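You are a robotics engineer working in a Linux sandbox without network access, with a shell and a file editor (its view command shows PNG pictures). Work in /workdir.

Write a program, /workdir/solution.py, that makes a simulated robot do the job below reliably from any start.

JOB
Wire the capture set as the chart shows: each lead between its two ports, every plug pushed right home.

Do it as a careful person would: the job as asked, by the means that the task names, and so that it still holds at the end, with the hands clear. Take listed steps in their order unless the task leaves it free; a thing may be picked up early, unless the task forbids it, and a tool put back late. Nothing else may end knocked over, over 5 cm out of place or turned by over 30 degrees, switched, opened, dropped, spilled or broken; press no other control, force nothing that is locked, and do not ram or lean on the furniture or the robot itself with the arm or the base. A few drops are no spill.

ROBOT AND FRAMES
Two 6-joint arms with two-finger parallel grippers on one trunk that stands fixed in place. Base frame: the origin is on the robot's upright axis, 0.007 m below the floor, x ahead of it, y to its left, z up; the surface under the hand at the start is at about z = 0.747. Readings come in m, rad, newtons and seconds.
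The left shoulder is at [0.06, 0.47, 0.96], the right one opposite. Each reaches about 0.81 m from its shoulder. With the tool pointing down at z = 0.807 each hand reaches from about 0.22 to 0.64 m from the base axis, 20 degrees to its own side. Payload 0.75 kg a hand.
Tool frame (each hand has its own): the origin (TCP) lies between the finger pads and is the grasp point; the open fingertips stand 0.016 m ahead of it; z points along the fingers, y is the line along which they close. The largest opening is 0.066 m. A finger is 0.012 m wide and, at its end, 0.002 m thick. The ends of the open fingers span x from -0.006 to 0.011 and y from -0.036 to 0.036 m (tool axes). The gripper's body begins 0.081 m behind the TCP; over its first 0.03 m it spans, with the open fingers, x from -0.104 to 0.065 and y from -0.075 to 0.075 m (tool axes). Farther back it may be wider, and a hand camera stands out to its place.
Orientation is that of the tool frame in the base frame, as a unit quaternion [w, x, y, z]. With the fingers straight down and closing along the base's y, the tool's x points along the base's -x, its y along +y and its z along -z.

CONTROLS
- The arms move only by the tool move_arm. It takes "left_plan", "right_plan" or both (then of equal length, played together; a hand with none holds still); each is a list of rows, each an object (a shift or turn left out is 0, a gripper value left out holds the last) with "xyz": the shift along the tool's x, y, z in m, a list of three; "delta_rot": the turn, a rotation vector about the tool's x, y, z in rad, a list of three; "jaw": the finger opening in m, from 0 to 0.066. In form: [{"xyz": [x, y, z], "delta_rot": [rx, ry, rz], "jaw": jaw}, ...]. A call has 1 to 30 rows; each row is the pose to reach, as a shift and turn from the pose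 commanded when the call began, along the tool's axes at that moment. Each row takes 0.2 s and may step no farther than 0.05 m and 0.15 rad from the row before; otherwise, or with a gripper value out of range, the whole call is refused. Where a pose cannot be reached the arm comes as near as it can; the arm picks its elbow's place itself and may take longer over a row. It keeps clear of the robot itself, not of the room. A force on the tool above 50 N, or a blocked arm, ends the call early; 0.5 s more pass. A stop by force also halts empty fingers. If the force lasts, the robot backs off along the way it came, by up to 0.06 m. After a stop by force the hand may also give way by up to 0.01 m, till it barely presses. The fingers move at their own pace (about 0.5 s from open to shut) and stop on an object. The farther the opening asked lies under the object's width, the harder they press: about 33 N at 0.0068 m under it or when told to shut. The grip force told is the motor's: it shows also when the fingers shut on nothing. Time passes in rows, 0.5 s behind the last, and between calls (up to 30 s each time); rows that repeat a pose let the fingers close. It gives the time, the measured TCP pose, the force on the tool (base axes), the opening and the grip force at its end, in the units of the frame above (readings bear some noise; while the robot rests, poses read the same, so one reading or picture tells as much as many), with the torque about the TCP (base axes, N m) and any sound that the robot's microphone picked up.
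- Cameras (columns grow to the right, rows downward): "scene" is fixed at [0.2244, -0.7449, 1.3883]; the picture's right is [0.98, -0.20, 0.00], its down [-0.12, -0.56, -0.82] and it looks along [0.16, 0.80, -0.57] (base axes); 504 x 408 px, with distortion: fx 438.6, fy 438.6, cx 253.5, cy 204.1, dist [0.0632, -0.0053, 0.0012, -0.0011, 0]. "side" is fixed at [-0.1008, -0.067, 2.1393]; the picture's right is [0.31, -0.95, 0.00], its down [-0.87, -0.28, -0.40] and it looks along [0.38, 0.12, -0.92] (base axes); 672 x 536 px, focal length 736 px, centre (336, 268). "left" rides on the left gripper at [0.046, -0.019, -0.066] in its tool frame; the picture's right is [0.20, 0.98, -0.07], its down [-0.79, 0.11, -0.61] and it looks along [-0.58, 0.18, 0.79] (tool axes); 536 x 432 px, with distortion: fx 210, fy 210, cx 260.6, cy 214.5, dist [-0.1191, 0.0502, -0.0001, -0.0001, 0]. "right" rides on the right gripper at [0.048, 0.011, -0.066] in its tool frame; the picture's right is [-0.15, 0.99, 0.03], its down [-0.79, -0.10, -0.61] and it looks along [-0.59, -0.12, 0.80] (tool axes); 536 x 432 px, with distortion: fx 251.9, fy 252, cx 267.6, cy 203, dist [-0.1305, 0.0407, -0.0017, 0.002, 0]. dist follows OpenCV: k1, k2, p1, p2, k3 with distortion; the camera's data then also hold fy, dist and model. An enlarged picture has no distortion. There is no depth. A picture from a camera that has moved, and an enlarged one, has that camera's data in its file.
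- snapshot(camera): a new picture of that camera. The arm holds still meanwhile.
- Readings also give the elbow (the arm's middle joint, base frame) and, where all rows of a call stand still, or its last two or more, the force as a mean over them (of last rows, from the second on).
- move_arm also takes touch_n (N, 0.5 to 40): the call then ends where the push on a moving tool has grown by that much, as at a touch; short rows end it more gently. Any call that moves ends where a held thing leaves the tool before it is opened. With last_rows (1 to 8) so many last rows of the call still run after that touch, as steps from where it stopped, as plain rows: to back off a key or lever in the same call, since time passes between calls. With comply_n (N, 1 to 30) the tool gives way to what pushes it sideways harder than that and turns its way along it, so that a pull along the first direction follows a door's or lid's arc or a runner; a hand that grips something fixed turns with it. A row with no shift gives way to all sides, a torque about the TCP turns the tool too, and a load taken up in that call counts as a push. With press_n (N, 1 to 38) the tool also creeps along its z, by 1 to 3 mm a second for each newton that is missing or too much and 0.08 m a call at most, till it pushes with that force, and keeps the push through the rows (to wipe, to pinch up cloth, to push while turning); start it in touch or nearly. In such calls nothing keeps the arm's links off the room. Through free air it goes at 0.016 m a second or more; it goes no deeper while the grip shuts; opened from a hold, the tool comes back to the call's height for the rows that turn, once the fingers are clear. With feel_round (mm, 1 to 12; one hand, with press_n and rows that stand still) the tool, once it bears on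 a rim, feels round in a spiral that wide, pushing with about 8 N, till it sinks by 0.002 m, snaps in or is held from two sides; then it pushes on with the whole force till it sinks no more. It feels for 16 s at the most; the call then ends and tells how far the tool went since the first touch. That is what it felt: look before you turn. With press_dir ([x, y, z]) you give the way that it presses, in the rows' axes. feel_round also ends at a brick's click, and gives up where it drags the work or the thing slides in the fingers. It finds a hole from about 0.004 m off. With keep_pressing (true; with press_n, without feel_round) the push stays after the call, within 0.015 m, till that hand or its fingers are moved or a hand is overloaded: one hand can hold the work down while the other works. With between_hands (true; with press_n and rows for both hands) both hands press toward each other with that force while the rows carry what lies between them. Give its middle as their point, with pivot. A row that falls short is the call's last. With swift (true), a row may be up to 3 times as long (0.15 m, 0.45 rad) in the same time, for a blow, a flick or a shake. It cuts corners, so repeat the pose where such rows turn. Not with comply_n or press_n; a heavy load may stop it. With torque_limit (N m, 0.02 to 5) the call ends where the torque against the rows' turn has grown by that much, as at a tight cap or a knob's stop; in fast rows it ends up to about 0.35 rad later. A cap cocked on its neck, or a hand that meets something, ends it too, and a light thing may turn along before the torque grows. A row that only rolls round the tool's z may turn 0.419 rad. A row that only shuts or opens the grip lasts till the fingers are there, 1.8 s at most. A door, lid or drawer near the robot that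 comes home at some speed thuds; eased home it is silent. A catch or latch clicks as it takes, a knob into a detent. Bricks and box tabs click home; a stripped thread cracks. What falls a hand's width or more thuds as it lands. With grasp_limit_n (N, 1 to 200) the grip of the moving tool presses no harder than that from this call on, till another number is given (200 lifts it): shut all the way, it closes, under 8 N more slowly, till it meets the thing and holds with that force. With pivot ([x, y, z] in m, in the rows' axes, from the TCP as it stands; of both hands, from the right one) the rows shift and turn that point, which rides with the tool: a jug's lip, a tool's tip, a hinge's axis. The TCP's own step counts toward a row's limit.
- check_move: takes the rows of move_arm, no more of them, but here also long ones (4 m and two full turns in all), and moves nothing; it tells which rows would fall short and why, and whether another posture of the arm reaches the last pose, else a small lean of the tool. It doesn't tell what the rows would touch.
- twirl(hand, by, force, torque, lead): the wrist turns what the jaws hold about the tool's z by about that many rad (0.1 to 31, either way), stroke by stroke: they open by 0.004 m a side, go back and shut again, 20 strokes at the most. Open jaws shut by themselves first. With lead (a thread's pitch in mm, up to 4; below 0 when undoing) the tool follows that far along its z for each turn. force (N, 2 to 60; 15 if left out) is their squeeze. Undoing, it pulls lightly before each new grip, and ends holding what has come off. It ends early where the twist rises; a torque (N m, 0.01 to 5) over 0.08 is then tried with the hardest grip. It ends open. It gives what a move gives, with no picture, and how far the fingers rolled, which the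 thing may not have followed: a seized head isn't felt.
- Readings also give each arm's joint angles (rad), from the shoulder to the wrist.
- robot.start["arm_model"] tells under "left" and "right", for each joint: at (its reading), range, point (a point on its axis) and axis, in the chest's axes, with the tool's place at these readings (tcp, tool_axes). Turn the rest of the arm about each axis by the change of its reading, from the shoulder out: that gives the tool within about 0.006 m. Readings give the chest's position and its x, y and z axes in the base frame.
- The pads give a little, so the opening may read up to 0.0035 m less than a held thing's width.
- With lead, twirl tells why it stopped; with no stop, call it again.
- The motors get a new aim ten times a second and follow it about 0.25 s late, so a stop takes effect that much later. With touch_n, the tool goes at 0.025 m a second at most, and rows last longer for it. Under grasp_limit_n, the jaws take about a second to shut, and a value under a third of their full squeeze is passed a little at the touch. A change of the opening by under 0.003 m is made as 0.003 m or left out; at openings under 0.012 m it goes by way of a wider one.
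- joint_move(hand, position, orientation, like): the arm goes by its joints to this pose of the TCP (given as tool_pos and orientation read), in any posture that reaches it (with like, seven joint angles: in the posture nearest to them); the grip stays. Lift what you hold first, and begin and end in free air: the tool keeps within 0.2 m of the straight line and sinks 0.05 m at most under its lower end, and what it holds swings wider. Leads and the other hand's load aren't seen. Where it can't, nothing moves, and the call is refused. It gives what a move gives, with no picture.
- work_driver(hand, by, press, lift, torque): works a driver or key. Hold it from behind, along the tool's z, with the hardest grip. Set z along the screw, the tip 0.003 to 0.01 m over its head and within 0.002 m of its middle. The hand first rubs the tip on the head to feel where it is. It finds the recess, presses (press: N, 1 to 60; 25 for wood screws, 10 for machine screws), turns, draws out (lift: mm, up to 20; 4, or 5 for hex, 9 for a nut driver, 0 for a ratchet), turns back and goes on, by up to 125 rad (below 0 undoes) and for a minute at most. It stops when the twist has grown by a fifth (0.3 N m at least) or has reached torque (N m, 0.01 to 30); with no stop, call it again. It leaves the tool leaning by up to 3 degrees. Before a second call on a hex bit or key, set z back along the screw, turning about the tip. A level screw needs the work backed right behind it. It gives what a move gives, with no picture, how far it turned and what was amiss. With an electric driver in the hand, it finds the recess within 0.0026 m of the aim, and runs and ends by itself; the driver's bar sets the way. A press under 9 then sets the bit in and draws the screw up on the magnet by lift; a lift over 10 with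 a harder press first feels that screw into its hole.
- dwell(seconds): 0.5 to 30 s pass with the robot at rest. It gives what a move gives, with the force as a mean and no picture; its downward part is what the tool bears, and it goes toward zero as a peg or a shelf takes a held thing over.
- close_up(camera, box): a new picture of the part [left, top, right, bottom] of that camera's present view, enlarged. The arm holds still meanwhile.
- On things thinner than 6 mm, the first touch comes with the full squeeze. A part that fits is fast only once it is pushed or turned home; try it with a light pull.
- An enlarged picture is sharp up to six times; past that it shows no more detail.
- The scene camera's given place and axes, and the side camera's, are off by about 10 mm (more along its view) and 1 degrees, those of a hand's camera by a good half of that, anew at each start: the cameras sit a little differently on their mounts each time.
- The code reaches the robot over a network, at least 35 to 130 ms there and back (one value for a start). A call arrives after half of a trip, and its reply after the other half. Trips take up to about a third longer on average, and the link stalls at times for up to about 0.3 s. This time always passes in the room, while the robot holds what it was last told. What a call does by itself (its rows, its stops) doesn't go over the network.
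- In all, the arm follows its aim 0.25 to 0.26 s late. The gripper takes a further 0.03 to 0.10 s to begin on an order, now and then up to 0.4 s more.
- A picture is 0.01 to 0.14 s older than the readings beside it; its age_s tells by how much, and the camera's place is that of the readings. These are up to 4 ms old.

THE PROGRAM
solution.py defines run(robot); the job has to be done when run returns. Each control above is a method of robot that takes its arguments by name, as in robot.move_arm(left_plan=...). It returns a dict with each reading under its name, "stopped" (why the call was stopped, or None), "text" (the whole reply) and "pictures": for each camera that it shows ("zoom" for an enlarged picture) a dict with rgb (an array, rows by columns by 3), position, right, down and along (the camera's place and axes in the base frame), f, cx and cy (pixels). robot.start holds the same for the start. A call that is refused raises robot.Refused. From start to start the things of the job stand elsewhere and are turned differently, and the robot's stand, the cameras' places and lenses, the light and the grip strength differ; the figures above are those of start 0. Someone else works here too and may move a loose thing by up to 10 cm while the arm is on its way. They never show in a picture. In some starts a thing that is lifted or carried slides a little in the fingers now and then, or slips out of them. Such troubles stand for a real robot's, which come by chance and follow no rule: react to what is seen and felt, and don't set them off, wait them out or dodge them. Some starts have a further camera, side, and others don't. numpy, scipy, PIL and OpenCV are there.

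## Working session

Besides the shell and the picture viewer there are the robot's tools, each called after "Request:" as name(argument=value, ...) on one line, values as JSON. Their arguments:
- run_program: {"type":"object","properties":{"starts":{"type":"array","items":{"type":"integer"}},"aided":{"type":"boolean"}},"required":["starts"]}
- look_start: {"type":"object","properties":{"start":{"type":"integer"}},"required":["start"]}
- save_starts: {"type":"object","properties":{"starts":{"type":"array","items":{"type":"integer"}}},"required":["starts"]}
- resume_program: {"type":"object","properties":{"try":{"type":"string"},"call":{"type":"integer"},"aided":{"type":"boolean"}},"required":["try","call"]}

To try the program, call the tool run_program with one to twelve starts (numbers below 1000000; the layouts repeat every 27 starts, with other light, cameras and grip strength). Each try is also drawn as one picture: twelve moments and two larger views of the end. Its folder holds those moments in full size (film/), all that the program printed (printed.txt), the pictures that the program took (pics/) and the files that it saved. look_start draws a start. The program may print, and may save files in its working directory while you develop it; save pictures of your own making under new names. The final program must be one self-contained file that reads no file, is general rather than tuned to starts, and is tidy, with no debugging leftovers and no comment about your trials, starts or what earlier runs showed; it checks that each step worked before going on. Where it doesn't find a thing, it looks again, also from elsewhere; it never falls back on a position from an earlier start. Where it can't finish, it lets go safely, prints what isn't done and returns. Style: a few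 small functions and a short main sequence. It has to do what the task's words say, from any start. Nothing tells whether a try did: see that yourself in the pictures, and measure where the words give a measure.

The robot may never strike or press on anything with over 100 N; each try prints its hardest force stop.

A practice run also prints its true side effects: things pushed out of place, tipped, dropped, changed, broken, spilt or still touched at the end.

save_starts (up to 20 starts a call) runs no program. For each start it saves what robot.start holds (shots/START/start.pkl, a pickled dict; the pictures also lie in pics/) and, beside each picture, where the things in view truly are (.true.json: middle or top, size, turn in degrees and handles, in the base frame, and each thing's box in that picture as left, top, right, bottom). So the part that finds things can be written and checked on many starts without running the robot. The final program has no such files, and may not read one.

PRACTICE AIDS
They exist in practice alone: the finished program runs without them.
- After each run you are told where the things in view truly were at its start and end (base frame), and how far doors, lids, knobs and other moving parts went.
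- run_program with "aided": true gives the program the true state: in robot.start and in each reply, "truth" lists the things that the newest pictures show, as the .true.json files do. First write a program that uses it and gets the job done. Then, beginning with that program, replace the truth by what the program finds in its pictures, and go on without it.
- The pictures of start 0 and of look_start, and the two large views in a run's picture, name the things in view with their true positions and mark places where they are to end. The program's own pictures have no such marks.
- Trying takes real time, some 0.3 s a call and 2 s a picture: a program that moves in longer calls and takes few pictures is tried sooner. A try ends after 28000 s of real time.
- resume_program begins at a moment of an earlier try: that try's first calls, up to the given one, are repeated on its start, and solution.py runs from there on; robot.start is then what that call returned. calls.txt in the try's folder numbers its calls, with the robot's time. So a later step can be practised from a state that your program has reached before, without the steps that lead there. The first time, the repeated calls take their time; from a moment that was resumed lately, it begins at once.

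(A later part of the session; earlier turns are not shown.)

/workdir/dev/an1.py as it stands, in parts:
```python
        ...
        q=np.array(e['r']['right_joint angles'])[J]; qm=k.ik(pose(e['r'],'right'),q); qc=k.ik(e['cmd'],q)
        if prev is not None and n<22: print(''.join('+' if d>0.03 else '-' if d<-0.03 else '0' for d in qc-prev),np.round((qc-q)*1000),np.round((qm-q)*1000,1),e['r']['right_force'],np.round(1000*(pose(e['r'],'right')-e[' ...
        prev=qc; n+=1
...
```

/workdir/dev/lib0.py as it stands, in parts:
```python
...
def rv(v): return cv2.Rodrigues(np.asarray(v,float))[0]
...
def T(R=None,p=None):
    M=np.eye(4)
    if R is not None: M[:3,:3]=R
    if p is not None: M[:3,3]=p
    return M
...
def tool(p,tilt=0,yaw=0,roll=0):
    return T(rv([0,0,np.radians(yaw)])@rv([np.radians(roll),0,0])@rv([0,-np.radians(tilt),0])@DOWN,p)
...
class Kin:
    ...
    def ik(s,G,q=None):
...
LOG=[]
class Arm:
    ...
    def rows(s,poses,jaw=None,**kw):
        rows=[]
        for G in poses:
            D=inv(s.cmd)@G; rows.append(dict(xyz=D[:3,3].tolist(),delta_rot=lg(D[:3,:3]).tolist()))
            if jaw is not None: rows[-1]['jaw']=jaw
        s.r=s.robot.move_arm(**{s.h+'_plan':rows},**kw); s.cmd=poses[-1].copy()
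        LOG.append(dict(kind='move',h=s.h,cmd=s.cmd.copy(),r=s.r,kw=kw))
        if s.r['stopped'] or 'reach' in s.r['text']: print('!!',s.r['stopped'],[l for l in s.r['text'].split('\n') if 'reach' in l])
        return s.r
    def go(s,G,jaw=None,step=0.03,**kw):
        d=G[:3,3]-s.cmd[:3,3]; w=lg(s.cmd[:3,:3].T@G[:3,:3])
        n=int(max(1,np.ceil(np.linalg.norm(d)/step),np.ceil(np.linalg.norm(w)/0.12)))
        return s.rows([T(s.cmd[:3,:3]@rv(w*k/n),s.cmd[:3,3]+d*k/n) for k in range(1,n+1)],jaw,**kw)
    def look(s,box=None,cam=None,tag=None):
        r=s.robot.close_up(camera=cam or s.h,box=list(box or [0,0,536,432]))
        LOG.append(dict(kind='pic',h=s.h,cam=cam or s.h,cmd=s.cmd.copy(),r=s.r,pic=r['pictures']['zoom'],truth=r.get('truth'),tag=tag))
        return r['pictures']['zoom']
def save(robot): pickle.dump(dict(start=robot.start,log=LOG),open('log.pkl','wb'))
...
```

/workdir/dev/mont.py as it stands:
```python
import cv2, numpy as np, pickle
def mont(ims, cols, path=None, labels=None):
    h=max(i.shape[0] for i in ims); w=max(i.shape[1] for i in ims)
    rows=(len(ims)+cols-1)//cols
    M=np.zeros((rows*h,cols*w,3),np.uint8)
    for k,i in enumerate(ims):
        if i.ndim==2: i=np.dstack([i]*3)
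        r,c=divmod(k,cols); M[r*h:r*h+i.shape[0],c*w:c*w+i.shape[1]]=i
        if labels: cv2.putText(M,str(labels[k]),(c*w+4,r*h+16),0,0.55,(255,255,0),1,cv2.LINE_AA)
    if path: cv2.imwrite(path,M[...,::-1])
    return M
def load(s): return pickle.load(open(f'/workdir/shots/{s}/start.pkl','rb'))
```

View /workdir/view/a.png

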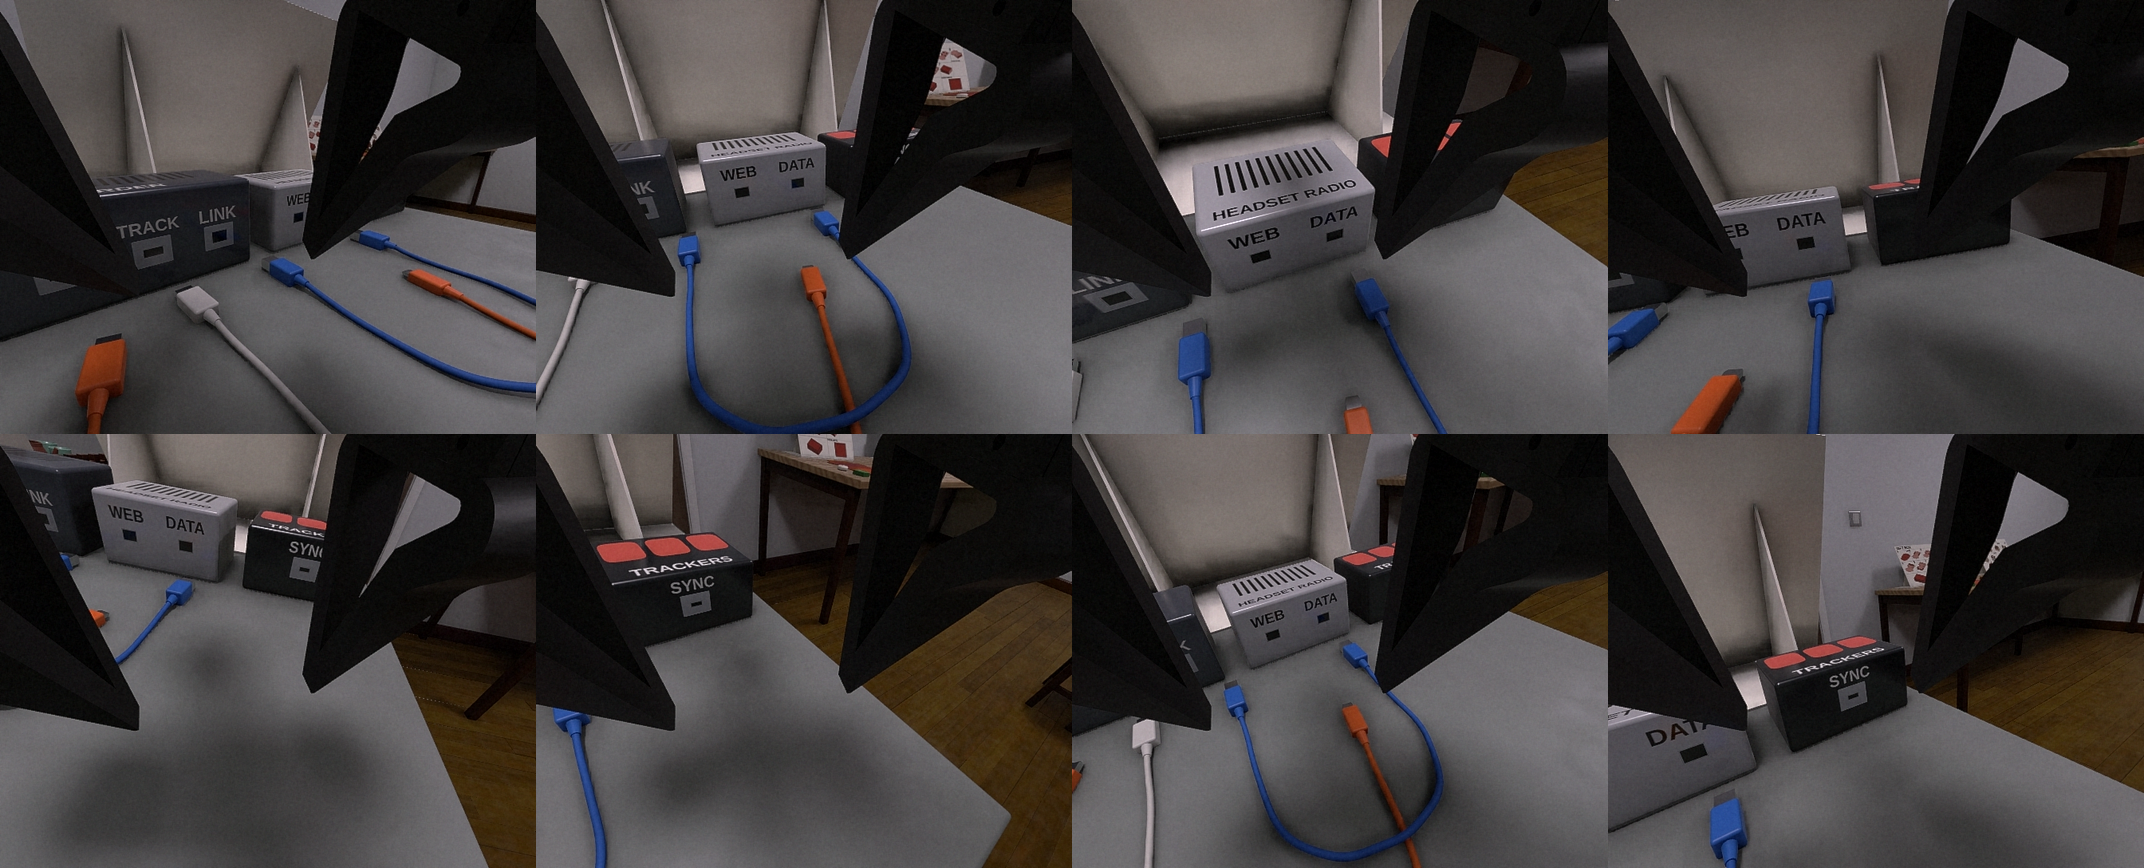

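```bash
cd /workdir; python3 - <<'E'
s=open('dev/lib0.py').read()
s=s.replace("""        if s.r['stopped'] or 'reach' in s.r['text']: print('!!',s.r['stopped'],[l for l in s.r['text'].split('\\n') if 'reach' in l])
""","""        extra=[l for l in s.r['text'].split('\\n') if not l.startswith(('left_','right_','chest','clock')) and 'joints allow' not in l]
        if s.r['stopped'] or extra: print('!!',s.r['stopped'],extra)
        if s.r['stopped'] or 'out of reach' in s.r['text']:
            s.cmd=s.pose
            if not kw: save(s.robot); raise RuntimeError('stopped')
""")
s=s.replace("    def look(s","""    def settle(s,G,n=5,tol=0.0007):
        for i in range(n):
            P=s.pose; e=G[:3,3]-P[:3,3]
            if np.linalg.norm(e)<tol: break
            s.go(T(G[:3,:3]@P[:3,:3].T@s.cmd[:3,:3],s.cmd[:3,3]+e),step=0.005)
    def look(s""")
open('dev/lib0.py','w').write(s)
E
cat > solution.py <<'E'
import sys; sys.path.insert(0,'/workdir/dev')
from lib0 import *
def shift(G,d): return T(G[:3,:3],G[:3,3]+np.array(d))
def pick(a,c,yaw,tilt,back=0.0):
    u=rv([0,0,np.radians(yaw)])[:,0]
    G=tool(c,tilt,yaw); G[:3,3]+=-G[:3,2]*0.011-u*back
    a.go(shift(G,[0,0,0.05]),jaw=0.04); a.go(shift(G,[0,0,0.02])); a.settle(shift(G,[0,0,0.012]),3)
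    a.look([150,100,390,294])
    for i in range(9):
        a.go(shift(a.cmd,[0,0,-0.003])); print('down',np.round(1000*(a.pose-G)[:3,3],1),np.round(1000*(a.cmd-G)[:3,3],1),a.r[a.h+'_force'])
    a.look([150,100,390,294])
    a.go(shift(a.cmd,[0,0,0.012]))
    a.rows([a.cmd]*4,jaw=0.0); print('w',a.r[a.h+'_width'],a.r[a.h+'_gripper_force'])
    a.look([150,100,390,294])
    a.go(shift(G,[0,0,0.04]))
    a.look([150,100,390,294])
    return G
def put(a,G):
    a.go(shift(G,[0,0,0.03])); a.go(shift(G,[0,0,0.0]),step=0.01); a.rows([a.cmd]*2,jaw=0.04); a.go(shift(G,[0,0,0.07]))
def run(robot):
    L,R=Arm(robot,'left'),Arm(robot,'right')
    G=tool([0.5,-0.1,0.82],30); R.go(G)
    for ax in (2,1,0):
        for sg,n in ((1,14),(-1,14)):
            for i in range(n):
                R.go(shift(R.cmd,np.eye(3)[ax]*sg*(0.002 if ax==2 else 0.001)))
                print(ax,sg,np.round(1000*(R.cmd-G)[:3,3],1),np.round(1000*(R.pose-G)[:3,3],1),np.round(1000*(R.k.ik(R.cmd,R.q)-R.q)),R.q,R.r['right_force'])
    R.r=robot.dwell(seconds=10); print(np.round(1000*(R.pose-G)[:3,3],1))
    G=pick(R,[0.464,-0.209,0.753],-11,30); put(R,G)
    G=pick(R,[0.398,-0.024,0.751],-6,35); put(R,G)
    R.go(tool([0.4,-0.3,0.9],0))
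    G=pick(L,[0.422,0.194,0.752],-3,35); put(L,G)
    G=pick(L,[0.426,0.335,0.753],-9,20); put(L,G)
    save(robot)
E
```

```text
(no output)
```

Request:
run_program(starts=[0], aided=true)

```text
start 0: the program crashed; ended at 90 s after 99 calls; force stops 1, the hardest at 51 N; side effects: none; picture: runs/005_start0/film.png
truly, at the start (base frame, m): black lead middle [0.34, 0.405, 0.749]; black plug middle [0.444, 0.443, 0.753], turned -99.0 degrees; black plug middle [0.426, 0.335, 0.753], turned -99.0 degrees; white lead middle [0.298, 0.177, 0.748]; white plug middle [0.396, 0.231, 0.751], turned -92.0 degrees; white plug middle [0.391, 0.112, 0.752], turned -94.0 degrees; orange lead middle [0.301, 0.094, 0.749]; orange plug middle [0.422, 0.194, 0.752], turned -93.0 degrees; orange plug middle [0.398, -0.024, 0.751], turned -96.0 degrees; blue lead middle [0.355, -0.248, 0.749]; blue plug middle [0.464, -0.209, 0.753], turned -101.0 degrees; blue plug middle [0.44, -0.327, 0.753], turned -101.0 degrees; wiring chart middle [0.737, 0.354, 0.915], turned -89.0 degrees
truly, at the end (base frame, m): black lead middle [0.34, 0.405, 0.749]; black plug middle [0.444, 0.443, 0.753], turned -99.0 degrees; black plug middle [0.426, 0.335, 0.753], turned -99.0 degrees; white lead middle [0.298, 0.177, 0.748]; white plug middle [0.396, 0.231, 0.751], turned -92.0 degrees; white plug middle [0.391, 0.112, 0.752], turned -94.0 degrees; orange lead middle [0.301, 0.094, 0.749]; orange plug middle [0.422, 0.194, 0.752], turned -93.0 degrees; orange plug middle [0.398, -0.024, 0.751], turned -96.0 degrees; blue lead middle [0.355, -0.248, 0.749]; blue plug middle [0.464, -0.209, 0.753], turned -101.0 degrees; blue plug middle [0.44, -0.327,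 0.753], turned -101.0 degrees; tea tray leaflet middle [0.753, -0.141, 0.879], turned 91.0 degrees; wiring chart middle [0.737, 0.354, 0.915], turned -89.0 degrees
 [2.6, 4.4, 0.5]
0 -1 [4. 0. 0.] [ 4.2 -0.1 -4.5] [  3. -10.   9. -15.  -2.   9.] [ 0.819  0.745  1.349 -0.546  0.759  1.169] [4.2, 4.4, -0.8]
0 -1 [3. 0. 0.] [ 2.3 -1.1 -6.9] [  3. -12.   4. -13.   0.   6.] [ 0.82   0.745  1.358 -0.55   0.756  1.175] [4.7, 5.3, -0.9]
0 -1 [2. 0. 0.] [ 1.2 -1.8 -8.6] [  4. -15.   5. -14.  -1.   8.] [ 0.82   0.745  1.361 -0.55   0.756  1.176] [5.1, 4.5, -1.7]
0 -1 [1. 0. 0.] [-0.1 -1.2 -9. ] [  4. -17.   5. -14.  -2.   9.] [ 0.822  0.745  1.365 -0.552  0.756  1.178] [5.3, 5.4, -2.3]
0 -1 [0. 0. 0.] [ -1.4  -1.6 -10.1] [  3. -19.   6. -14.  -3.   7.] [ 0.824  0.745  1.368 -0.553  0.756  1.183] [6.9, 5.7, -1.3]
[ -1.5  -1.6 -10.2]
down [-2.1 -1.1  6.2] [-2.1 -4.   1.4] [-1.5, -0.1, 2.1]
down [-2.1 -1.1  4.4] [-2.1 -4.  -1.6] [-0.9, -0.6, 3.2]
down [-2.4 -1.7  1.1] [-2.1 -4.  -4.6] [-3.8, -1.1, 4.4]
down [-2.2 -1.6  1.1] [-2.1 -4.  -7.6] [-8.5, -2.8, 10.8]
down [-2.  -1.3  1. ] [ -2.1  -4.  -10.6] [-13.1, -7.4, 17.9]
down [-2.  -1.1  0.8] [ -2.1  -4.  -13.6] [-19.1, -10.1, 23.9]
down [-1.8 -0.8  0.7] [ -2.1  -4.  -16.6] [-21.8, -11.5, 29.8]
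down [-1.6 -0.7  0.7] [ -2.1  -4.  -19.6] [-26.6, -14.0, 32.7]
!! stopped in row 1 (right hand): the force on the tool passed its limit at 51 N (the readings are from after the stop); the commanded pose is now the measured one ['stops so far: 1, the hardest at 51 N', 'stopped in row 1 (right hand): the force on the tool passed its limit at 51 N (the readings are from after the stop); the commanded pose is now the measured one']
Traceback (most recent call last):
  File "solution.py", line 29, in run
    G=pick(R,[0.464,-0.209,0.753],-11,30); put(R,G)
  File "solution.py", line 10, in pick
    a.go(shift(a.cmd,[0,0,-0.003])); print('down',np.round(1000*(a.pose-G)[:3,3],1),np.round(1000*(a.cmd-G)[:3,3],1),a.r[a.h+'_force'])
    ~~~~^^^^^^^^^^^^^^^^^^^^^^^^^^^
  File "/workdir/dev/lib0.py", line 66, in go
    return s.rows([T(s.cmd[:3,:3]@rv(w*k/n),s.cmd[:3,3]+d*k/n) for k in range(1,n+1)],jaw,**kw)
           ~~~~~~^^^^^^^^^^^^^^^^^^^^^^^^^^^^^^^^^^^^^^^^^^^^^^^^^^^^^^^^^^^^^^^^^^^^^^^^^^^^^^
  File "/workdir/dev/lib0.py", line 61, in rows
    if not kw: save(s.robot); raise RuntimeError('stopped')
                              ^^^^^^^^^^^^^^^^^^^^^^^^^^^^^
RuntimeError: stopped
```

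```bash
cd /workdir/dev; d=$(ls -d ../runs/* | tail -1); cat $d/printed.txt | tr -s ' ' | cut -c1-150 | awk 'NR<=56 || NR>84'; python3 -c "
from mont import *
D=pickle.load(open('$d/log.pkl','rb'))
ims=[(255*(e['pic']['rgb'][::-1,::-1]/255)**0.6).astype('uint8') for e in D['log'] if e['kind']=='pic']
mont(ims,4,'../view/a.png')"
```

```text
2 1 [0. 0. 2.] [-3.1 0.4 2.2] [ -2. 6. -8. -10. 3. 2.] [ 0.829 0.717 1.382 -0.555 0.754 1.185] [-4.5, -5.1, 0.4]
2 1 [0. 0. 4.] [-2.6 -0.3 2.3] [ 0. 2. -9. -10. 7. 0.] [ 0.827 0.717 1.382 -0.553 0.754 1.183] [-5.1, -4.8, 0.6]
2 1 [0. 0. 6.] [-2.9 -0.3 2.2] [ 0. -1. -10. -8. 10. -2.] [ 0.827 0.717 1.382 -0.552 0.754 1.182] [-3.5, -3.1, -0.3]
2 1 [0. 0. 8.] [-3.2 -0.8 2.2] [ 0. -5. -10. -10. 7. -2.] [ 0.827 0.717 1.381 -0.548 0.761 1.178] [-3.2, -4.4, -1.2]
2 1 [ 0. 0. 10.] [-3.3 -1.2 2.1] [ 0. -8. -11. -7. 9. -2.] [ 0.827 0.717 1.381 -0.548 0.763 1.175] [-2.2, -3.4, -1.5]
2 1 [ 0. 0. 12.] [-3.9 -2.3 1.6] [ 0. -12. -12. -8. 8. 1.] [ 0.827 0.717 1.381 -0.545 0.768 1.169] [-2.4, -3.0, -1.3]
2 1 [ 0. 0. 14.] [-3.9 -2.4 1.7] [ 0. -15. -13. -7. 9. -2.] [ 0.827 0.717 1.381 -0.543 0.77 1.168] [-2.0, -2.1, -3.0]
2 1 [ 0. 0. 16.] [-3.8 -2.4 2.4] [ 0. -18. -10. -7. 8. -1.] [ 0.827 0.717 1.377 -0.541 0.775 1.164] [-1.9, -2.1, -2.2]
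2 1 [ 0. 0. 18.] [-4.2 -2.8 2.2] [ 0. -22. -12. -8. 9. -1.] [ 0.827 0.717 1.377 -0.538 0.778 1.161] [-0.6, -1.7, -2.4]
2 1 [ 0. 0. 20.] [-5. -3.5 1.7] [ 0. -25. -13. -7. 9. -1.] [ 0.827 0.717 1.377 -0.536 0.782 1.157] [0.0, 0.9, -4.4]
2 1 [ 0. 0. 22.] [-5.4 -3.5 2.7] [ 0. -27. -11. -10. 6. 1.] [ 0.827 0.716 1.374 -0.531 0.789 1.152] [-0.4, -1.6, -3.4]
2 1 [ 0. 0. 24.] [-4.9 -3.3 5.2] [ 0. -27. -10. -10. 7. 3.] [ 0.827 0.712 1.372 -0.529 0.792 1.147] [-0.4, -1.6, -3.7]
2 1 [ 0. 0. 26.] [-4.4 -3.1 8.2] [ 0. -25. -12. -9. 9. 1.] [ 0.827 0.707 1.372 -0.527 0.794 1.145] [0.3, 0.8, -3.7]
2 1 [ 0. 0. 28.] [-4.9 -3.4 9. ] [ 0. -26. -11. -9. 8. 0.] [ 0.827 0.705 1.37 -0.525 0.799 1.143] [-0.9, -0.3, -4.6]
2 -1 [ 0. 0. 26.] [-4.6 -3.1 9.5] [ 0. -23. -8. -12. 2. 3.] [ 0.827 0.705 1.368 -0.524 0.801 1.143] [-1.0, -0.6, -3.9]
2 -1 [ 0. 0. 24.] [-4.6 -3.2 9.5] [ 0. -20. -6. -15. -2. 7.] [ 0.827 0.705 1.368 -0.524 0.801 1.143] [-2.0, -1.3, -2.7]
2 -1 [ 0. 0. 22.] [-4.2 -2.6 9.6] [ 0. -16. -5. -16. -4. 10.] [ 0.827 0.705 1.368 -0.525 0.799 1.143] [-0.5, 0.6, -0.9]
2 -1 [ 0. 0. 20.] [-3.3 -1.9 10. ] [ 1. -13. -4. -14. -1. 8.] [ 0.826 0.705 1.368 -0.529 0.792 1.148] [1.5, 2.1, -1.5]
2 -1 [ 0. 0. 18.] [-3. -1.5 10.2] [ 1. -10. -3. -15. -2. 10.] [ 0.826 0.705 1.368 -0.531 0.789 1.15 ] [0.4, 2.0, -0.1]
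2 -1 [ 0. 0. 16.] [-1.9 -0.7 10.8] [ 1. -6. -1. -14. -1. 8.] [ 0.826 0.705 1.368 -0.534 0.784 1.155] [1.7, 1.9, -0.2]
2 -1 [ 0. 0. 14.] [-1.5 -0.2 11.1] [ 1. -3. -0. -14. -1. 9.] [ 0.826 0.705 1.368 -0.536 0.78 1.157] [3.0, 2.8, 0.5]
2 -1 [ 0. 0. 12.] [-1.4 0.1 11.2] [ 1. 0. 1. -15. -2. 11.] [ 0.826 0.705 1.368 -0.538 0.778 1.159] [-0.1, 0.6, 0.5]
2 -1 [ 0. 0. 10.] [-1. 0.2 11.3] [ 1. 4. 2. -16. -5. 11.] [ 0.826 0.705 1.368 -0.539 0.777 1.162] [1.3, 1.2, 0.9]
2 -1 [0. 0. 8.] [-0.2 0.8 11.6] [ 1. 7. 3. -17. -5. 10.] [ 0.826 0.705 1.368 -0.541 0.773 1.166] [-1.2, -0.9, 1.2]
2 -1 [0. 0. 6.] [ 0.3 1.7 12.1] [ 1. 11. 4. -15. -4. 9.] [ 0.826 0.705 1.368 -0.545 0.768 1.171] [0.4, 0.5, 2.3]
2 -1 [0. 0. 4.] [ 0.7 2. 11.5] [ 1. 12. 5. -15. -2. 8.] [ 0.826 0.707 1.368 -0.548 0.763 1.175] [-0.4, 1.0, 2.8]
2 -1 [0. 0. 2.] [0.7 2.1 8.7] [ 1. 11. 6. -15. -2. 11.] [ 0.826 0.712 1.368 -0.55 0.759 1.176] [-0.4, -0.1, 1.8]
2 -1 [0. 0. 0.] [0.9 2.1 6.8] [ 1. 10. 6. -15. -3. 10.] [ 0.826 0.716 1.368 -0.552 0.756 1.18 ] [0.1, 1.4, 2.7]
1 1 [0. 1. 0.] [0.7 2.1 5.5] [ 3. 10. 2. -15. -0. 8.] [ 0.826 0.719 1.368 -0.552 0.756 1.182] [-1.3, -1.4, 2.7]
1 1 [0. 2. 0.] [0.6 2.1 5.3] [ 4. 12. -2. -14. 2. 8.] [ 0.826 0.719 1.368 -0.552 0.756 1.182] [-3.4, -3.5, 1.5]
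1 1 [0. 3. 0.] [-0.3 2.7 3.6] [ 4. 10. -7. -13. 4. 7.] [ 0.827 0.723 1.368 -0.552 0.756 1.182] [-4.8, -6.9, 1.0]
1 1 [0. 4. 0.] [-1.3 3.9 2.8] [ 2. 11. -10. -12. 6. 6.] [ 0.831 0.724 1.367 -0.552 0.757 1.183] [-4.6, -7.1, 0.5]
1 1 [0. 5. 0.] [-1.2 3.9 2.8] [ 3. 14. -13. -11. 8. 6.] [ 0.831 0.724 1.365 -0.552 0.757 1.183] [-6.2, -6.9, 0.5]
1 1 [0. 6. 0.] [-0.7 5.2 2.9] [ 2. 12. -12. -10. 7. 6.] [ 0.833 0.728 1.36 -0.552 0.761 1.183] [-5.7, -6.1, -0.2]
1 1 [0. 7. 0.] [-0.3 6.3 3.7] [ 3. 11. -8. -10. 6. 5.] [ 0.834 0.731 1.351 -0.552 0.764 1.183] [-5.5, -5.9, 0.7]
1 1 [0. 8. 0.] [0.3 7.1 3.1] [ 4. 10. -7. -9. 5. 5.] [ 0.834 0.735 1.346 -0.552 0.768 1.183] [-5.7, -6.4, 1.6]
1 1 [0. 9. 0.] [-0.1 7.6 3.3] [ 3. 12. -12. -8. 7. 5.] [ 0.836 0.735 1.346 -0.552 0.768 1.183] [-5.2, -7.6, 2.0]
1 1 [ 0. 10. 0.] [-0.3 9.3 3.1] [ 3. 11. -9. -9. 7. 4.] [ 0.838 0.738 1.339 -0.55 0.771 1.183] [-5.5, -7.1, 0.2]
1 1 [ 0. 11. 0.] [ 0. 10.5 3.5] [ 2. 10. -7. -10. 5. 4.] [ 0.84 0.742 1.332 -0.548 0.775 1.183] [-5.6, -7.5, 1.4]
1 1 [ 0. 12. 0.] [ 0. 10.5 3.6] [ 3. 12. -11. -9. 8. 4.] [ 0.84 0.742 1.332 -0.548 0.775 1.183] [-6.3, -7.1, 0.9]
1 1 [ 0. 13. 0.] [ 0. 12.3 3.1] [ 4. 11. -9. -8. 7. 4.] [ 0.841 0.745 1.325 -0.548 0.778 1.183] [-5.0, -6.3, 0.9]
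1 1 [ 0. 14. 0.] [-0.4 12.7 3.4] [ 3. 14. -12. -10. 6. 3.] [ 0.843 0.745 1.323 -0.546 0.782 1.183] [-5.5, -7.1, 0.5]
1 -1 [ 0. 13. 0.] [-0.2 13. 3.8] [ 2. 11. -5. -10. 3. 4.] [ 0.843 0.745 1.321 -0.546 0.782 1.183] [-3.3, -4.7, 1.0]
1 -1 [ 0. 12. 0.] [-0.2 13. 3.8] [ 0. 9. -0. -11. 1. 4.] [ 0.843 0.745 1.321 -0.546 0.782 1.183] [-1.3, -1.6, 1.0]
1 -1 [ 0. 11. 0.] [ 0. 12.8 3.9] [ 1. 7. 4. -12. 0. 4.] [ 0.841 0.745 1.321 -0.546 0.78 1.183] [2.2, 2.8, 1.5]
1 -1 [ 0. 10. 0.] [-0.5 11.9 2.6] [ -0. 4. 5. -13. -0. 4.] [ 0.841 0.745 1.325 -0.546 0.778 1.183] [2.8, 3.0, 1.5]
1 -1 [0. 9. 0.] [-0.6 11. 1.8] [ -1. 2. 6. -14. -3. 5.] [ 0.84 0.745 1.328 -0.546 0.778 1.183] [4.0, 4.6, 0.4]
1 -1 [0. 8. 0.] [-0.9 9.7 0.6] [ -2. -0. 7. -15. -4. 5.] [ 0.84 0.745 1.332 -0.546 0.777 1.183] [3.4, 4.3, 0.0]
1 -1 [0. 7. 0.] [-1.9 8.5 -1.6] [ -1. -3. 4. -14. -3. 5.] [ 0.838 0.745 1.339 -0.548 0.773 1.183] [3.1, 4.6, -0.5]
1 -1 [0. 6. 0.] [-1.7 7.2 -2.5] [ -1. -5. 6. -14. -3. 6.] [ 0.836 0.745 1.342 -0.548 0.771 1.183] [3.6, 4.4, -0.5]
1 -1 [0. 5. 0.] [-1.5 6.4 -3.6] [ -2. -7. 6. -15. -3. 6.] [ 0.836 0.745 1.346 -0.548 0.768 1.183] [3.2, 4.1, 0.6]
1 -1 [0. 4. 0.] [-1.5 6.3 -3.8] [ -1. -10. 11. -16. -5. 6.] [ 0.834 0.745 1.346 -0.548 0.768 1.183] [4.2, 5.2, 0.1]
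1 -1 [0. 3. 0.] [-2. 4.7 -5.5] [ -3. -12. 8. -15. -4. 6.] [ 0.834 0.745 1.353 -0.55 0.764 1.183] [5.0, 5.9, -0.8]
1 -1 [0. 2. 0.] [-2.4 3. -7.2] [ -3. -14. 6. -16. -3. 7.] [ 0.833 0.745 1.36 -0.55 0.761 1.183] [4.2, 6.5, -0.9]
1 -1 [0. 1. 0.] [-3.4 1.7 -9.2] [ -2. -16. 5. -15. -3. 7.] [ 0.831 0.745 1.365 -0.552 0.759 1.183] [6.7, 7.2, -1.5]
1 -1 [0. 0. 0.] [-3.2 1.1 -9.5] [ -4. -19. 7. -15. -4. 7.] [ 0.831 0.745 1.367 -0.552 0.757 1.183] [5.6, 6.4, -2.0]
[ -1.5 -1.6 -10.2]
down [-2.1 -1.1 6.2] [-2.1 -4. 1.4] [-1.5, -0.1, 2.1]
down [-2.1 -1.1 4.4] [-2.1 -4. -1.6] [-0.9, -0.6, 3.2]
down [-2.4 -1.7 1.1] [-2.1 -4. -4.6] [-3.8, -1.1, 4.4]
down [-2.2 -1.6 1.1] [-2.1 -4. -7.6] [-8.5, -2.8, 10.8]
down [-2. -1.3 1. ] [ -2.1 -4. -10.6] [-13.1, -7.4, 17.9]
down [-2. -1.1 0.8] [ -2.1 -4. -13.6] [-19.1, -10.1, 23.9]
down [-1.8 -0.8 0.7] [ -2.1 -4. -16.6] [-21.8, -11.5, 29.8]
down [-1.6 -0.7 0.7] [ -2.1 -4. -19.6] [-26.6, -14.0, 32.7]
!! stopped in row 1 (right hand): the force on the tool passed its limit at 51 N (the readings are from after the stop); the commanded pose is now the
Traceback (most recent call last):
 File "solution.py", line 29, in run
 G=pick(R,[0.464,-0.209,0.753],-11,30); put(R,G)
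 File "solution.py", line 10, in pick
 a.go(shift(a.cmd,[0,0,-0.003])); print('down',np.round(1000*(a.pose-G)[:3,3],1),np.round(1000*(a.cmd-G)[:3,3],1),a.r[a.h+'_force'])
 ~~~~^^^^^^^^^^^^^^^^^^^^^^^^^^^
 File "/workdir/dev/lib0.py", line 66, in go
 return s.rows([T(s.cmd[:3,:3]@rv(w*k/n),s.cmd[:3,3]+d*k/n) for k in range(1,n+1)],jaw,**kw)
 ~~~~~~^^^^^^^^^^^^^^^^^^^^^^^^^^^^^^^^^^^^^^^^^^^^^^^^^^^^^^^^^^^^^^^^^^^^^^^^^^^^^^
 File "/workdir/dev/lib0.py", line 61, in rows
 if not kw: save(s.robot); raise RuntimeError('stopped')
 ^^^^^^^^^^^^^^^^^^^^^^^^^^^^^
RuntimeError: stopped
```

View /workdir/view/a.png

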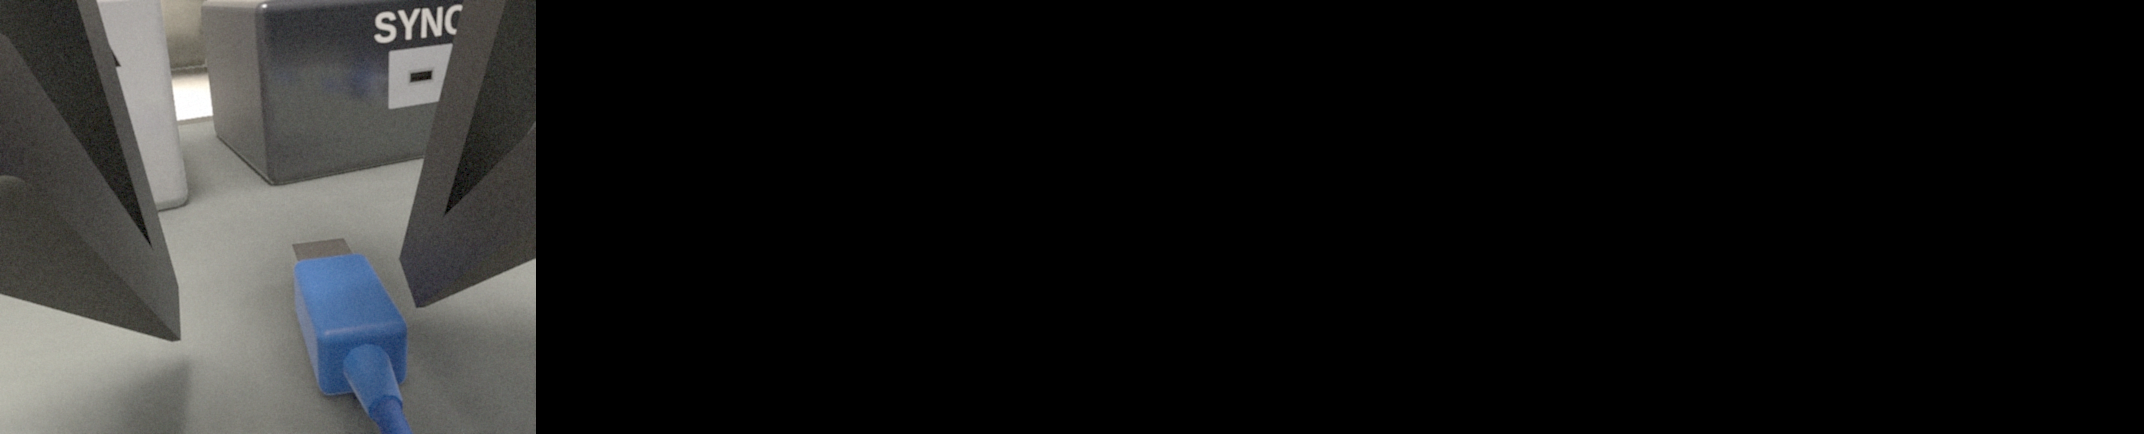

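```bash
cd /workdir; cat > solution.py <<'E'
import sys; sys.path.insert(0,'/workdir/dev')
from lib0 import *
def shift(G,d): return T(G[:3,:3],G[:3,3]+np.array(d))
def pick(a,c,yaw,tilt,back=0.0):
    u=rv([0,0,np.radians(yaw)])[:,0]
    G=tool(c,tilt,yaw); G[:3,3]+=-G[:3,2]*0.011-u*back
    a.go(shift(G,[0,0,0.05]),jaw=0.04); a.go(shift(G,[0,0,0.02])); a.settle(shift(G,[0,0,0.012]),3)
    for i in range(14):
        a.go(shift(a.cmd,[0,0,-0.003]))
        if a.r[a.h+'_force'][2]>9: break
    print('down',np.round(1000*(a.pose-G)[:3,3],1),np.round(1000*(a.cmd-G)[:3,3],1),a.r[a.h+'_force'])
    a.go(shift(a.cmd,[0,0,0.004]))
    a.look([150,100,390,294])
    a.rows([a.cmd]*4,jaw=0.0); print('w',a.r[a.h+'_width'],a.r[a.h+'_gripper_force'])
    a.look([150,100,390,294])
    a.go(shift(G,[0,0,0.04]))
    a.look([150,100,390,294])
    a.look()
    print([t for t in LOG[-1]['truth'] if 'plug' in t['name'] and t['centre'][2]>0.757])
    return G
def put(a,G):
    a.go(shift(G,[0,0,0.03])); a.go(shift(G,[0,0,0.0]),step=0.01); a.rows([a.cmd]*2,jaw=0.04); a.go(shift(G,[0,0,0.07]))
def run(robot):
    L,R=Arm(robot,'left'),Arm(robot,'right')
    G=tool([0.5,-0.1,0.82],30); R.go(G)
    for step in (0.001,0.002,0.004):
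      print('step',step)
      for dx,dz in ((0,0),(0,0),(0,0.5),(0,1),(1,0),(2,0),(3,0),(4,0)):
        R.go(shift(G,[-0.03,0,0.02])); R.go(shift(G,[-0.016,0,dz/1000]),step=0.01)
        R.go(shift(G,[dx/1000,0,dz/1000]),step=step)
        print(dx,dz,np.round(1000*(R.pose-R.cmd)[:3,3],1),np.round(1000*(R.k.ik(R.cmd,R.q)-R.q)),R.r['right_force'])
    G=pick(R,[0.464,-0.214,0.753],-11,30); put(R,G)
    G=pick(R,[0.398,-0.029,0.751],-6,35); put(R,G)
    R.go(tool([0.4,-0.3,0.9],0))
    G=pick(L,[0.422,0.194,0.752],-3,30); put(L,G)
    G=pick(L,[0.426,0.335,0.753],-9,15); put(L,G)
    save(robot)
E
cat > dev/last.py <<'E'
from mont import *
import glob,sys
def lastrun(k=-1): return sorted(glob.glob('/workdir/runs/*'))[k]
def log(k=-1): return pickle.load(open((lastrun(k) if isinstance(k,int) else glob.glob('/workdir/runs/'+k+'*')[0])+'/log.pkl','rb'))
def up(rgb,g=0.6): return (255*(rgb[::-1,::-1]/255)**g).astype('uint8')
if __name__=='__main__':
    ims=[up(e['pic']['rgb']) for e in log()['log'] if e['kind']=='pic']
    mont(ims,4,'/workdir/view/a.png',list(range(len(ims))))
E
```

```text
(no output)
```

Request:
run_program(starts=[0], aided=true)

```text
start 0: the program ran to its end; ended at 194 s after 155 calls; force stops 0; side effects: none; picture: runs/006_start0/film.png
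truly, at the start (base frame, m): black lead middle [0.34, 0.405, 0.749]; black plug middle [0.444, 0.443, 0.753], turned -99.0 degrees; black plug middle [0.426, 0.335, 0.753], turned -99.0 degrees; white lead middle [0.298, 0.177, 0.748]; white plug middle [0.396, 0.231, 0.751], turned -92.0 degrees; white plug middle [0.391, 0.112, 0.752], turned -94.0 degrees; orange lead middle [0.301, 0.094, 0.749]; orange plug middle [0.422, 0.194, 0.752], turned -93.0 degrees; orange plug middle [0.398, -0.024, 0.751], turned -96.0 degrees; blue lead middle [0.355, -0.248, 0.749]; blue plug middle [0.464, -0.209, 0.753], turned -101.0 degrees; blue plug middle [0.44, -0.327, 0.753], turned -101.0 degrees; wiring chart middle [0.737, 0.354, 0.915], turned -89.0 degrees
truly, at the end (base frame, m): black lead middle [0.342, 0.403, 0.749]; black plug middle [0.444, 0.444, 0.753], turned -99.0 degrees; black plug middle [0.428, 0.332, 0.753], turned -100.0 degrees; white lead middle [0.298, 0.177, 0.748]; white plug middle [0.396, 0.231, 0.751], turned -92.0 degrees; white plug middle [0.391, 0.112, 0.752], turned -94.0 degrees; orange lead middle [0.301, 0.095, 0.749]; orange plug middle [0.423, 0.193, 0.752], turned -94.0 degrees; orange plug middle [0.397, -0.019, 0.751], turned -93.0 degrees; blue lead middle [0.356, -0.246, 0.749]; blue plug middle [0.465, -0.206, 0.753], turned -102.0 degrees; blue plug middle [0.44, -0.327, 0.753], turned -101.0 degrees; wiring chart middle [0.737, 0.354, 0.915], turned -89.0 degrees; tea tray leaflet middle [0.753, -0.141, 0.879], turned 91.0 degrees
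.6] [-2. 10. -8. -8.  1.  1.] [-6.9, -5.3, 1.3]
0 0 [-1.4  1.8  3.6] [ -2.   7.   0. -12.  -3.   5.] [-5.3, -5.2, 0.7]
0 0.5 [-2.7  1.8  3.9] [ -4.  11.  -7. -10.   0.   0.] [-6.0, -6.6, 1.5]
0 1 [-1.9  1.   2.9] [-2.  9. -5. -9.  3.  1.] [-5.3, -6.2, 0.5]
1 0 [-1.6  1.5  2.8] [-1.  7. -4. -9.  0.  2.] [-5.8, -6.8, 1.9]
2 0 [-1.7  1.   2.9] [-2.  7. -4. -9. -1.  2.] [-5.2, -6.9, 1.5]
3 0 [-1.7  1.6  3.6] [ -3.  10.  -5. -10.   0.   3.] [-5.2, -6.1, 0.8]
4 0 [-1.5  0.2  3. ] [-0. 11. -7. -9.  1.  2.] [-6.1, -6.3, 1.3]
step 0.002
0 0 [-2.8  1.2  2.7] [ -4.  10. -10.  -7.   3.  -2.] [-5.8, -5.9, 1.8]
0 0 [-1.9  1.2  3.9] [ -2.  10.  -5. -10.  -1.   3.] [-5.9, -7.5, 0.9]
0 0.5 [-2.7  0.9  4.3] [ -4.  13. -10.  -8.   2.   0.] [-6.3, -7.4, 1.2]
0 1 [-1.6  0.9  4.5] [ -2.  13.  -5. -11.  -1.   5.] [-6.0, -6.7, 0.2]
1 0 [-1.5  0.8  3.3] [ -1.   9.  -5. -11.   0.   4.] [-5.5, -6.6, 0.0]
2 0 [-2.   0.3  3.4] [-2. 11. -9. -9.  1.  2.] [-6.7, -5.8, 1.0]
3 0 [-1.7  1.9  2.9] [ -3.   7.  -3. -10.   0.   1.] [-5.7, -6.8, 0.9]
4 0 [-1.9  1.   3.4] [-2. 11. -5. -9.  0.  2.] [-5.6, -6.5, 1.3]
step 0.004
0 0 [-1.6  1.3  3.6] [ -2.   9.  -5. -10.  -1.   3.] [-6.1, -5.9, 1.6]
0 0 [-2.5  2.   2.7] [-4.  9. -5. -8.  1.  0.] [-6.6, -6.9, 0.4]
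0 0.5 [-2.3  1.1  3.1] [-4. 11. -8. -8.  2. -1.] [-5.6, -7.0, 0.3]
0 1 [-1.7  1.1  3.7] [-2. 11. -5. -9. -1.  3.] [-6.1, -6.3, 1.0]
1 0 [-2.   1.7  3.8] [-3.  9. -4. -9. -2.  2.] [-6.1, -6.3, 1.0]
2 0 [-2.3  1.9  3.8] [-3.  9. -4. -9. -2.  2.] [-6.6, -7.1, 0.4]
3 0 [-2.6  1.2  3.6] [ -3.  12.  -6. -10.  -1.   1.] [-5.2, -6.2, 0.9]
4 0 [-2.7  2.   3.8] [-4. 11. -5. -8.  0. -0.] [-5.6, -5.6, 0.2]
down [-2.5 -3.1  0.7] [-1.7 -4.3 -8.8] [-12.6, -8.6, 15.1]
w 0.0138 33.2
[{'name': 'blue plug', 'centre': [0.462, -0.208, 0.779], 'size': [0.015, 0.013, 0.049], 'yaw': -101.0, 'tilt': 89, 'foot_top_z': [0.772, 0.785]}]
down [1.  2.9 0.9] [-1.1  1.5 -9.7] [-5.6, -8.6, 9.3]
w 0.0114 32.6
[{'name': 'orange plug', 'centre': [0.395, -0.024, 0.774], 'size': [0.012, 0.009, 0.041], 'yaw': -93.0, 'tilt': 89, 'foot_top_z': [0.77, 0.779]}]
down [-1.3 -0.2  4.1] [-4.8  3.  -5.8] [-5.9, 2.4, 11.0]
w 0.0159 33.5
[{'name': 'orange plug', 'centre': [0.418, 0.194, 0.776], 'size': [0.017, 0.01, 0.047], 'yaw': -95.0, 'tilt': 89, 'foot_top_z': [0.77, 0.781]}]
down [-1.1  0.4  1.2] [-4.3  3.9 -6.5] [-4.3, -0.1, 10.7]
w 0.0104 32.6
[{'name': 'black plug', 'centre': [0.42, 0.334, 0.78], 'size': [0.012, 0.012, 0.048], 'yaw': -99.0, 'tilt': 89, 'foot_top_z': [0.774, 0.787]}]
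```

```bash
cd /workdir/dev; d=$(ls -d ../runs/* | tail -1); head -27 $d/printed.txt | tr -s ' ' | cut -c1-150 ; python3 last.py
```

```text
step 0.001
0 0 [-2. 0.9 3.6] [-2. 10. -8. -8. 1. 1.] [-6.9, -5.3, 1.3]
0 0 [-1.4 1.8 3.6] [ -2. 7. 0. -12. -3. 5.] [-5.3, -5.2, 0.7]
0 0.5 [-2.7 1.8 3.9] [ -4. 11. -7. -10. 0. 0.] [-6.0, -6.6, 1.5]
0 1 [-1.9 1. 2.9] [-2. 9. -5. -9. 3. 1.] [-5.3, -6.2, 0.5]
1 0 [-1.6 1.5 2.8] [-1. 7. -4. -9. 0. 2.] [-5.8, -6.8, 1.9]
2 0 [-1.7 1. 2.9] [-2. 7. -4. -9. -1. 2.] [-5.2, -6.9, 1.5]
3 0 [-1.7 1.6 3.6] [ -3. 10. -5. -10. 0. 3.] [-5.2, -6.1, 0.8]
4 0 [-1.5 0.2 3. ] [-0. 11. -7. -9. 1. 2.] [-6.1, -6.3, 1.3]
step 0.002
0 0 [-2.8 1.2 2.7] [ -4. 10. -10. -7. 3. -2.] [-5.8, -5.9, 1.8]
0 0 [-1.9 1.2 3.9] [ -2. 10. -5. -10. -1. 3.] [-5.9, -7.5, 0.9]
0 0.5 [-2.7 0.9 4.3] [ -4. 13. -10. -8. 2. 0.] [-6.3, -7.4, 1.2]
0 1 [-1.6 0.9 4.5] [ -2. 13. -5. -11. -1. 5.] [-6.0, -6.7, 0.2]
1 0 [-1.5 0.8 3.3] [ -1. 9. -5. -11. 0. 4.] [-5.5, -6.6, 0.0]
2 0 [-2. 0.3 3.4] [-2. 11. -9. -9. 1. 2.] [-6.7, -5.8, 1.0]
3 0 [-1.7 1.9 2.9] [ -3. 7. -3. -10. 0. 1.] [-5.7, -6.8, 0.9]
4 0 [-1.9 1. 3.4] [-2. 11. -5. -9. 0. 2.] [-5.6, -6.5, 1.3]
step 0.004
0 0 [-1.6 1.3 3.6] [ -2. 9. -5. -10. -1. 3.] [-6.1, -5.9, 1.6]
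0 0 [-2.5 2. 2.7] [-4. 9. -5. -8. 1. 0.] [-6.6, -6.9, 0.4]
0 0.5 [-2.3 1.1 3.1] [-4. 11. -8. -8. 2. -1.] [-5.6, -7.0, 0.3]
0 1 [-1.7 1.1 3.7] [-2. 11. -5. -9. -1. 3.] [-6.1, -6.3, 1.0]
1 0 [-2. 1.7 3.8] [-3. 9. -4. -9. -2. 2.] [-6.1, -6.3, 1.0]
2 0 [-2.3 1.9 3.8] [-3. 9. -4. -9. -2. 2.] [-6.6, -7.1, 0.4]
3 0 [-2.6 1.2 3.6] [ -3. 12. -6. -10. -1. 1.] [-5.2, -6.2, 0.9]
4 0 [-2.7 2. 3.8] [-4. 11. -5. -8. 0. -0.] [-5.6, -5.6, 0.2]
```

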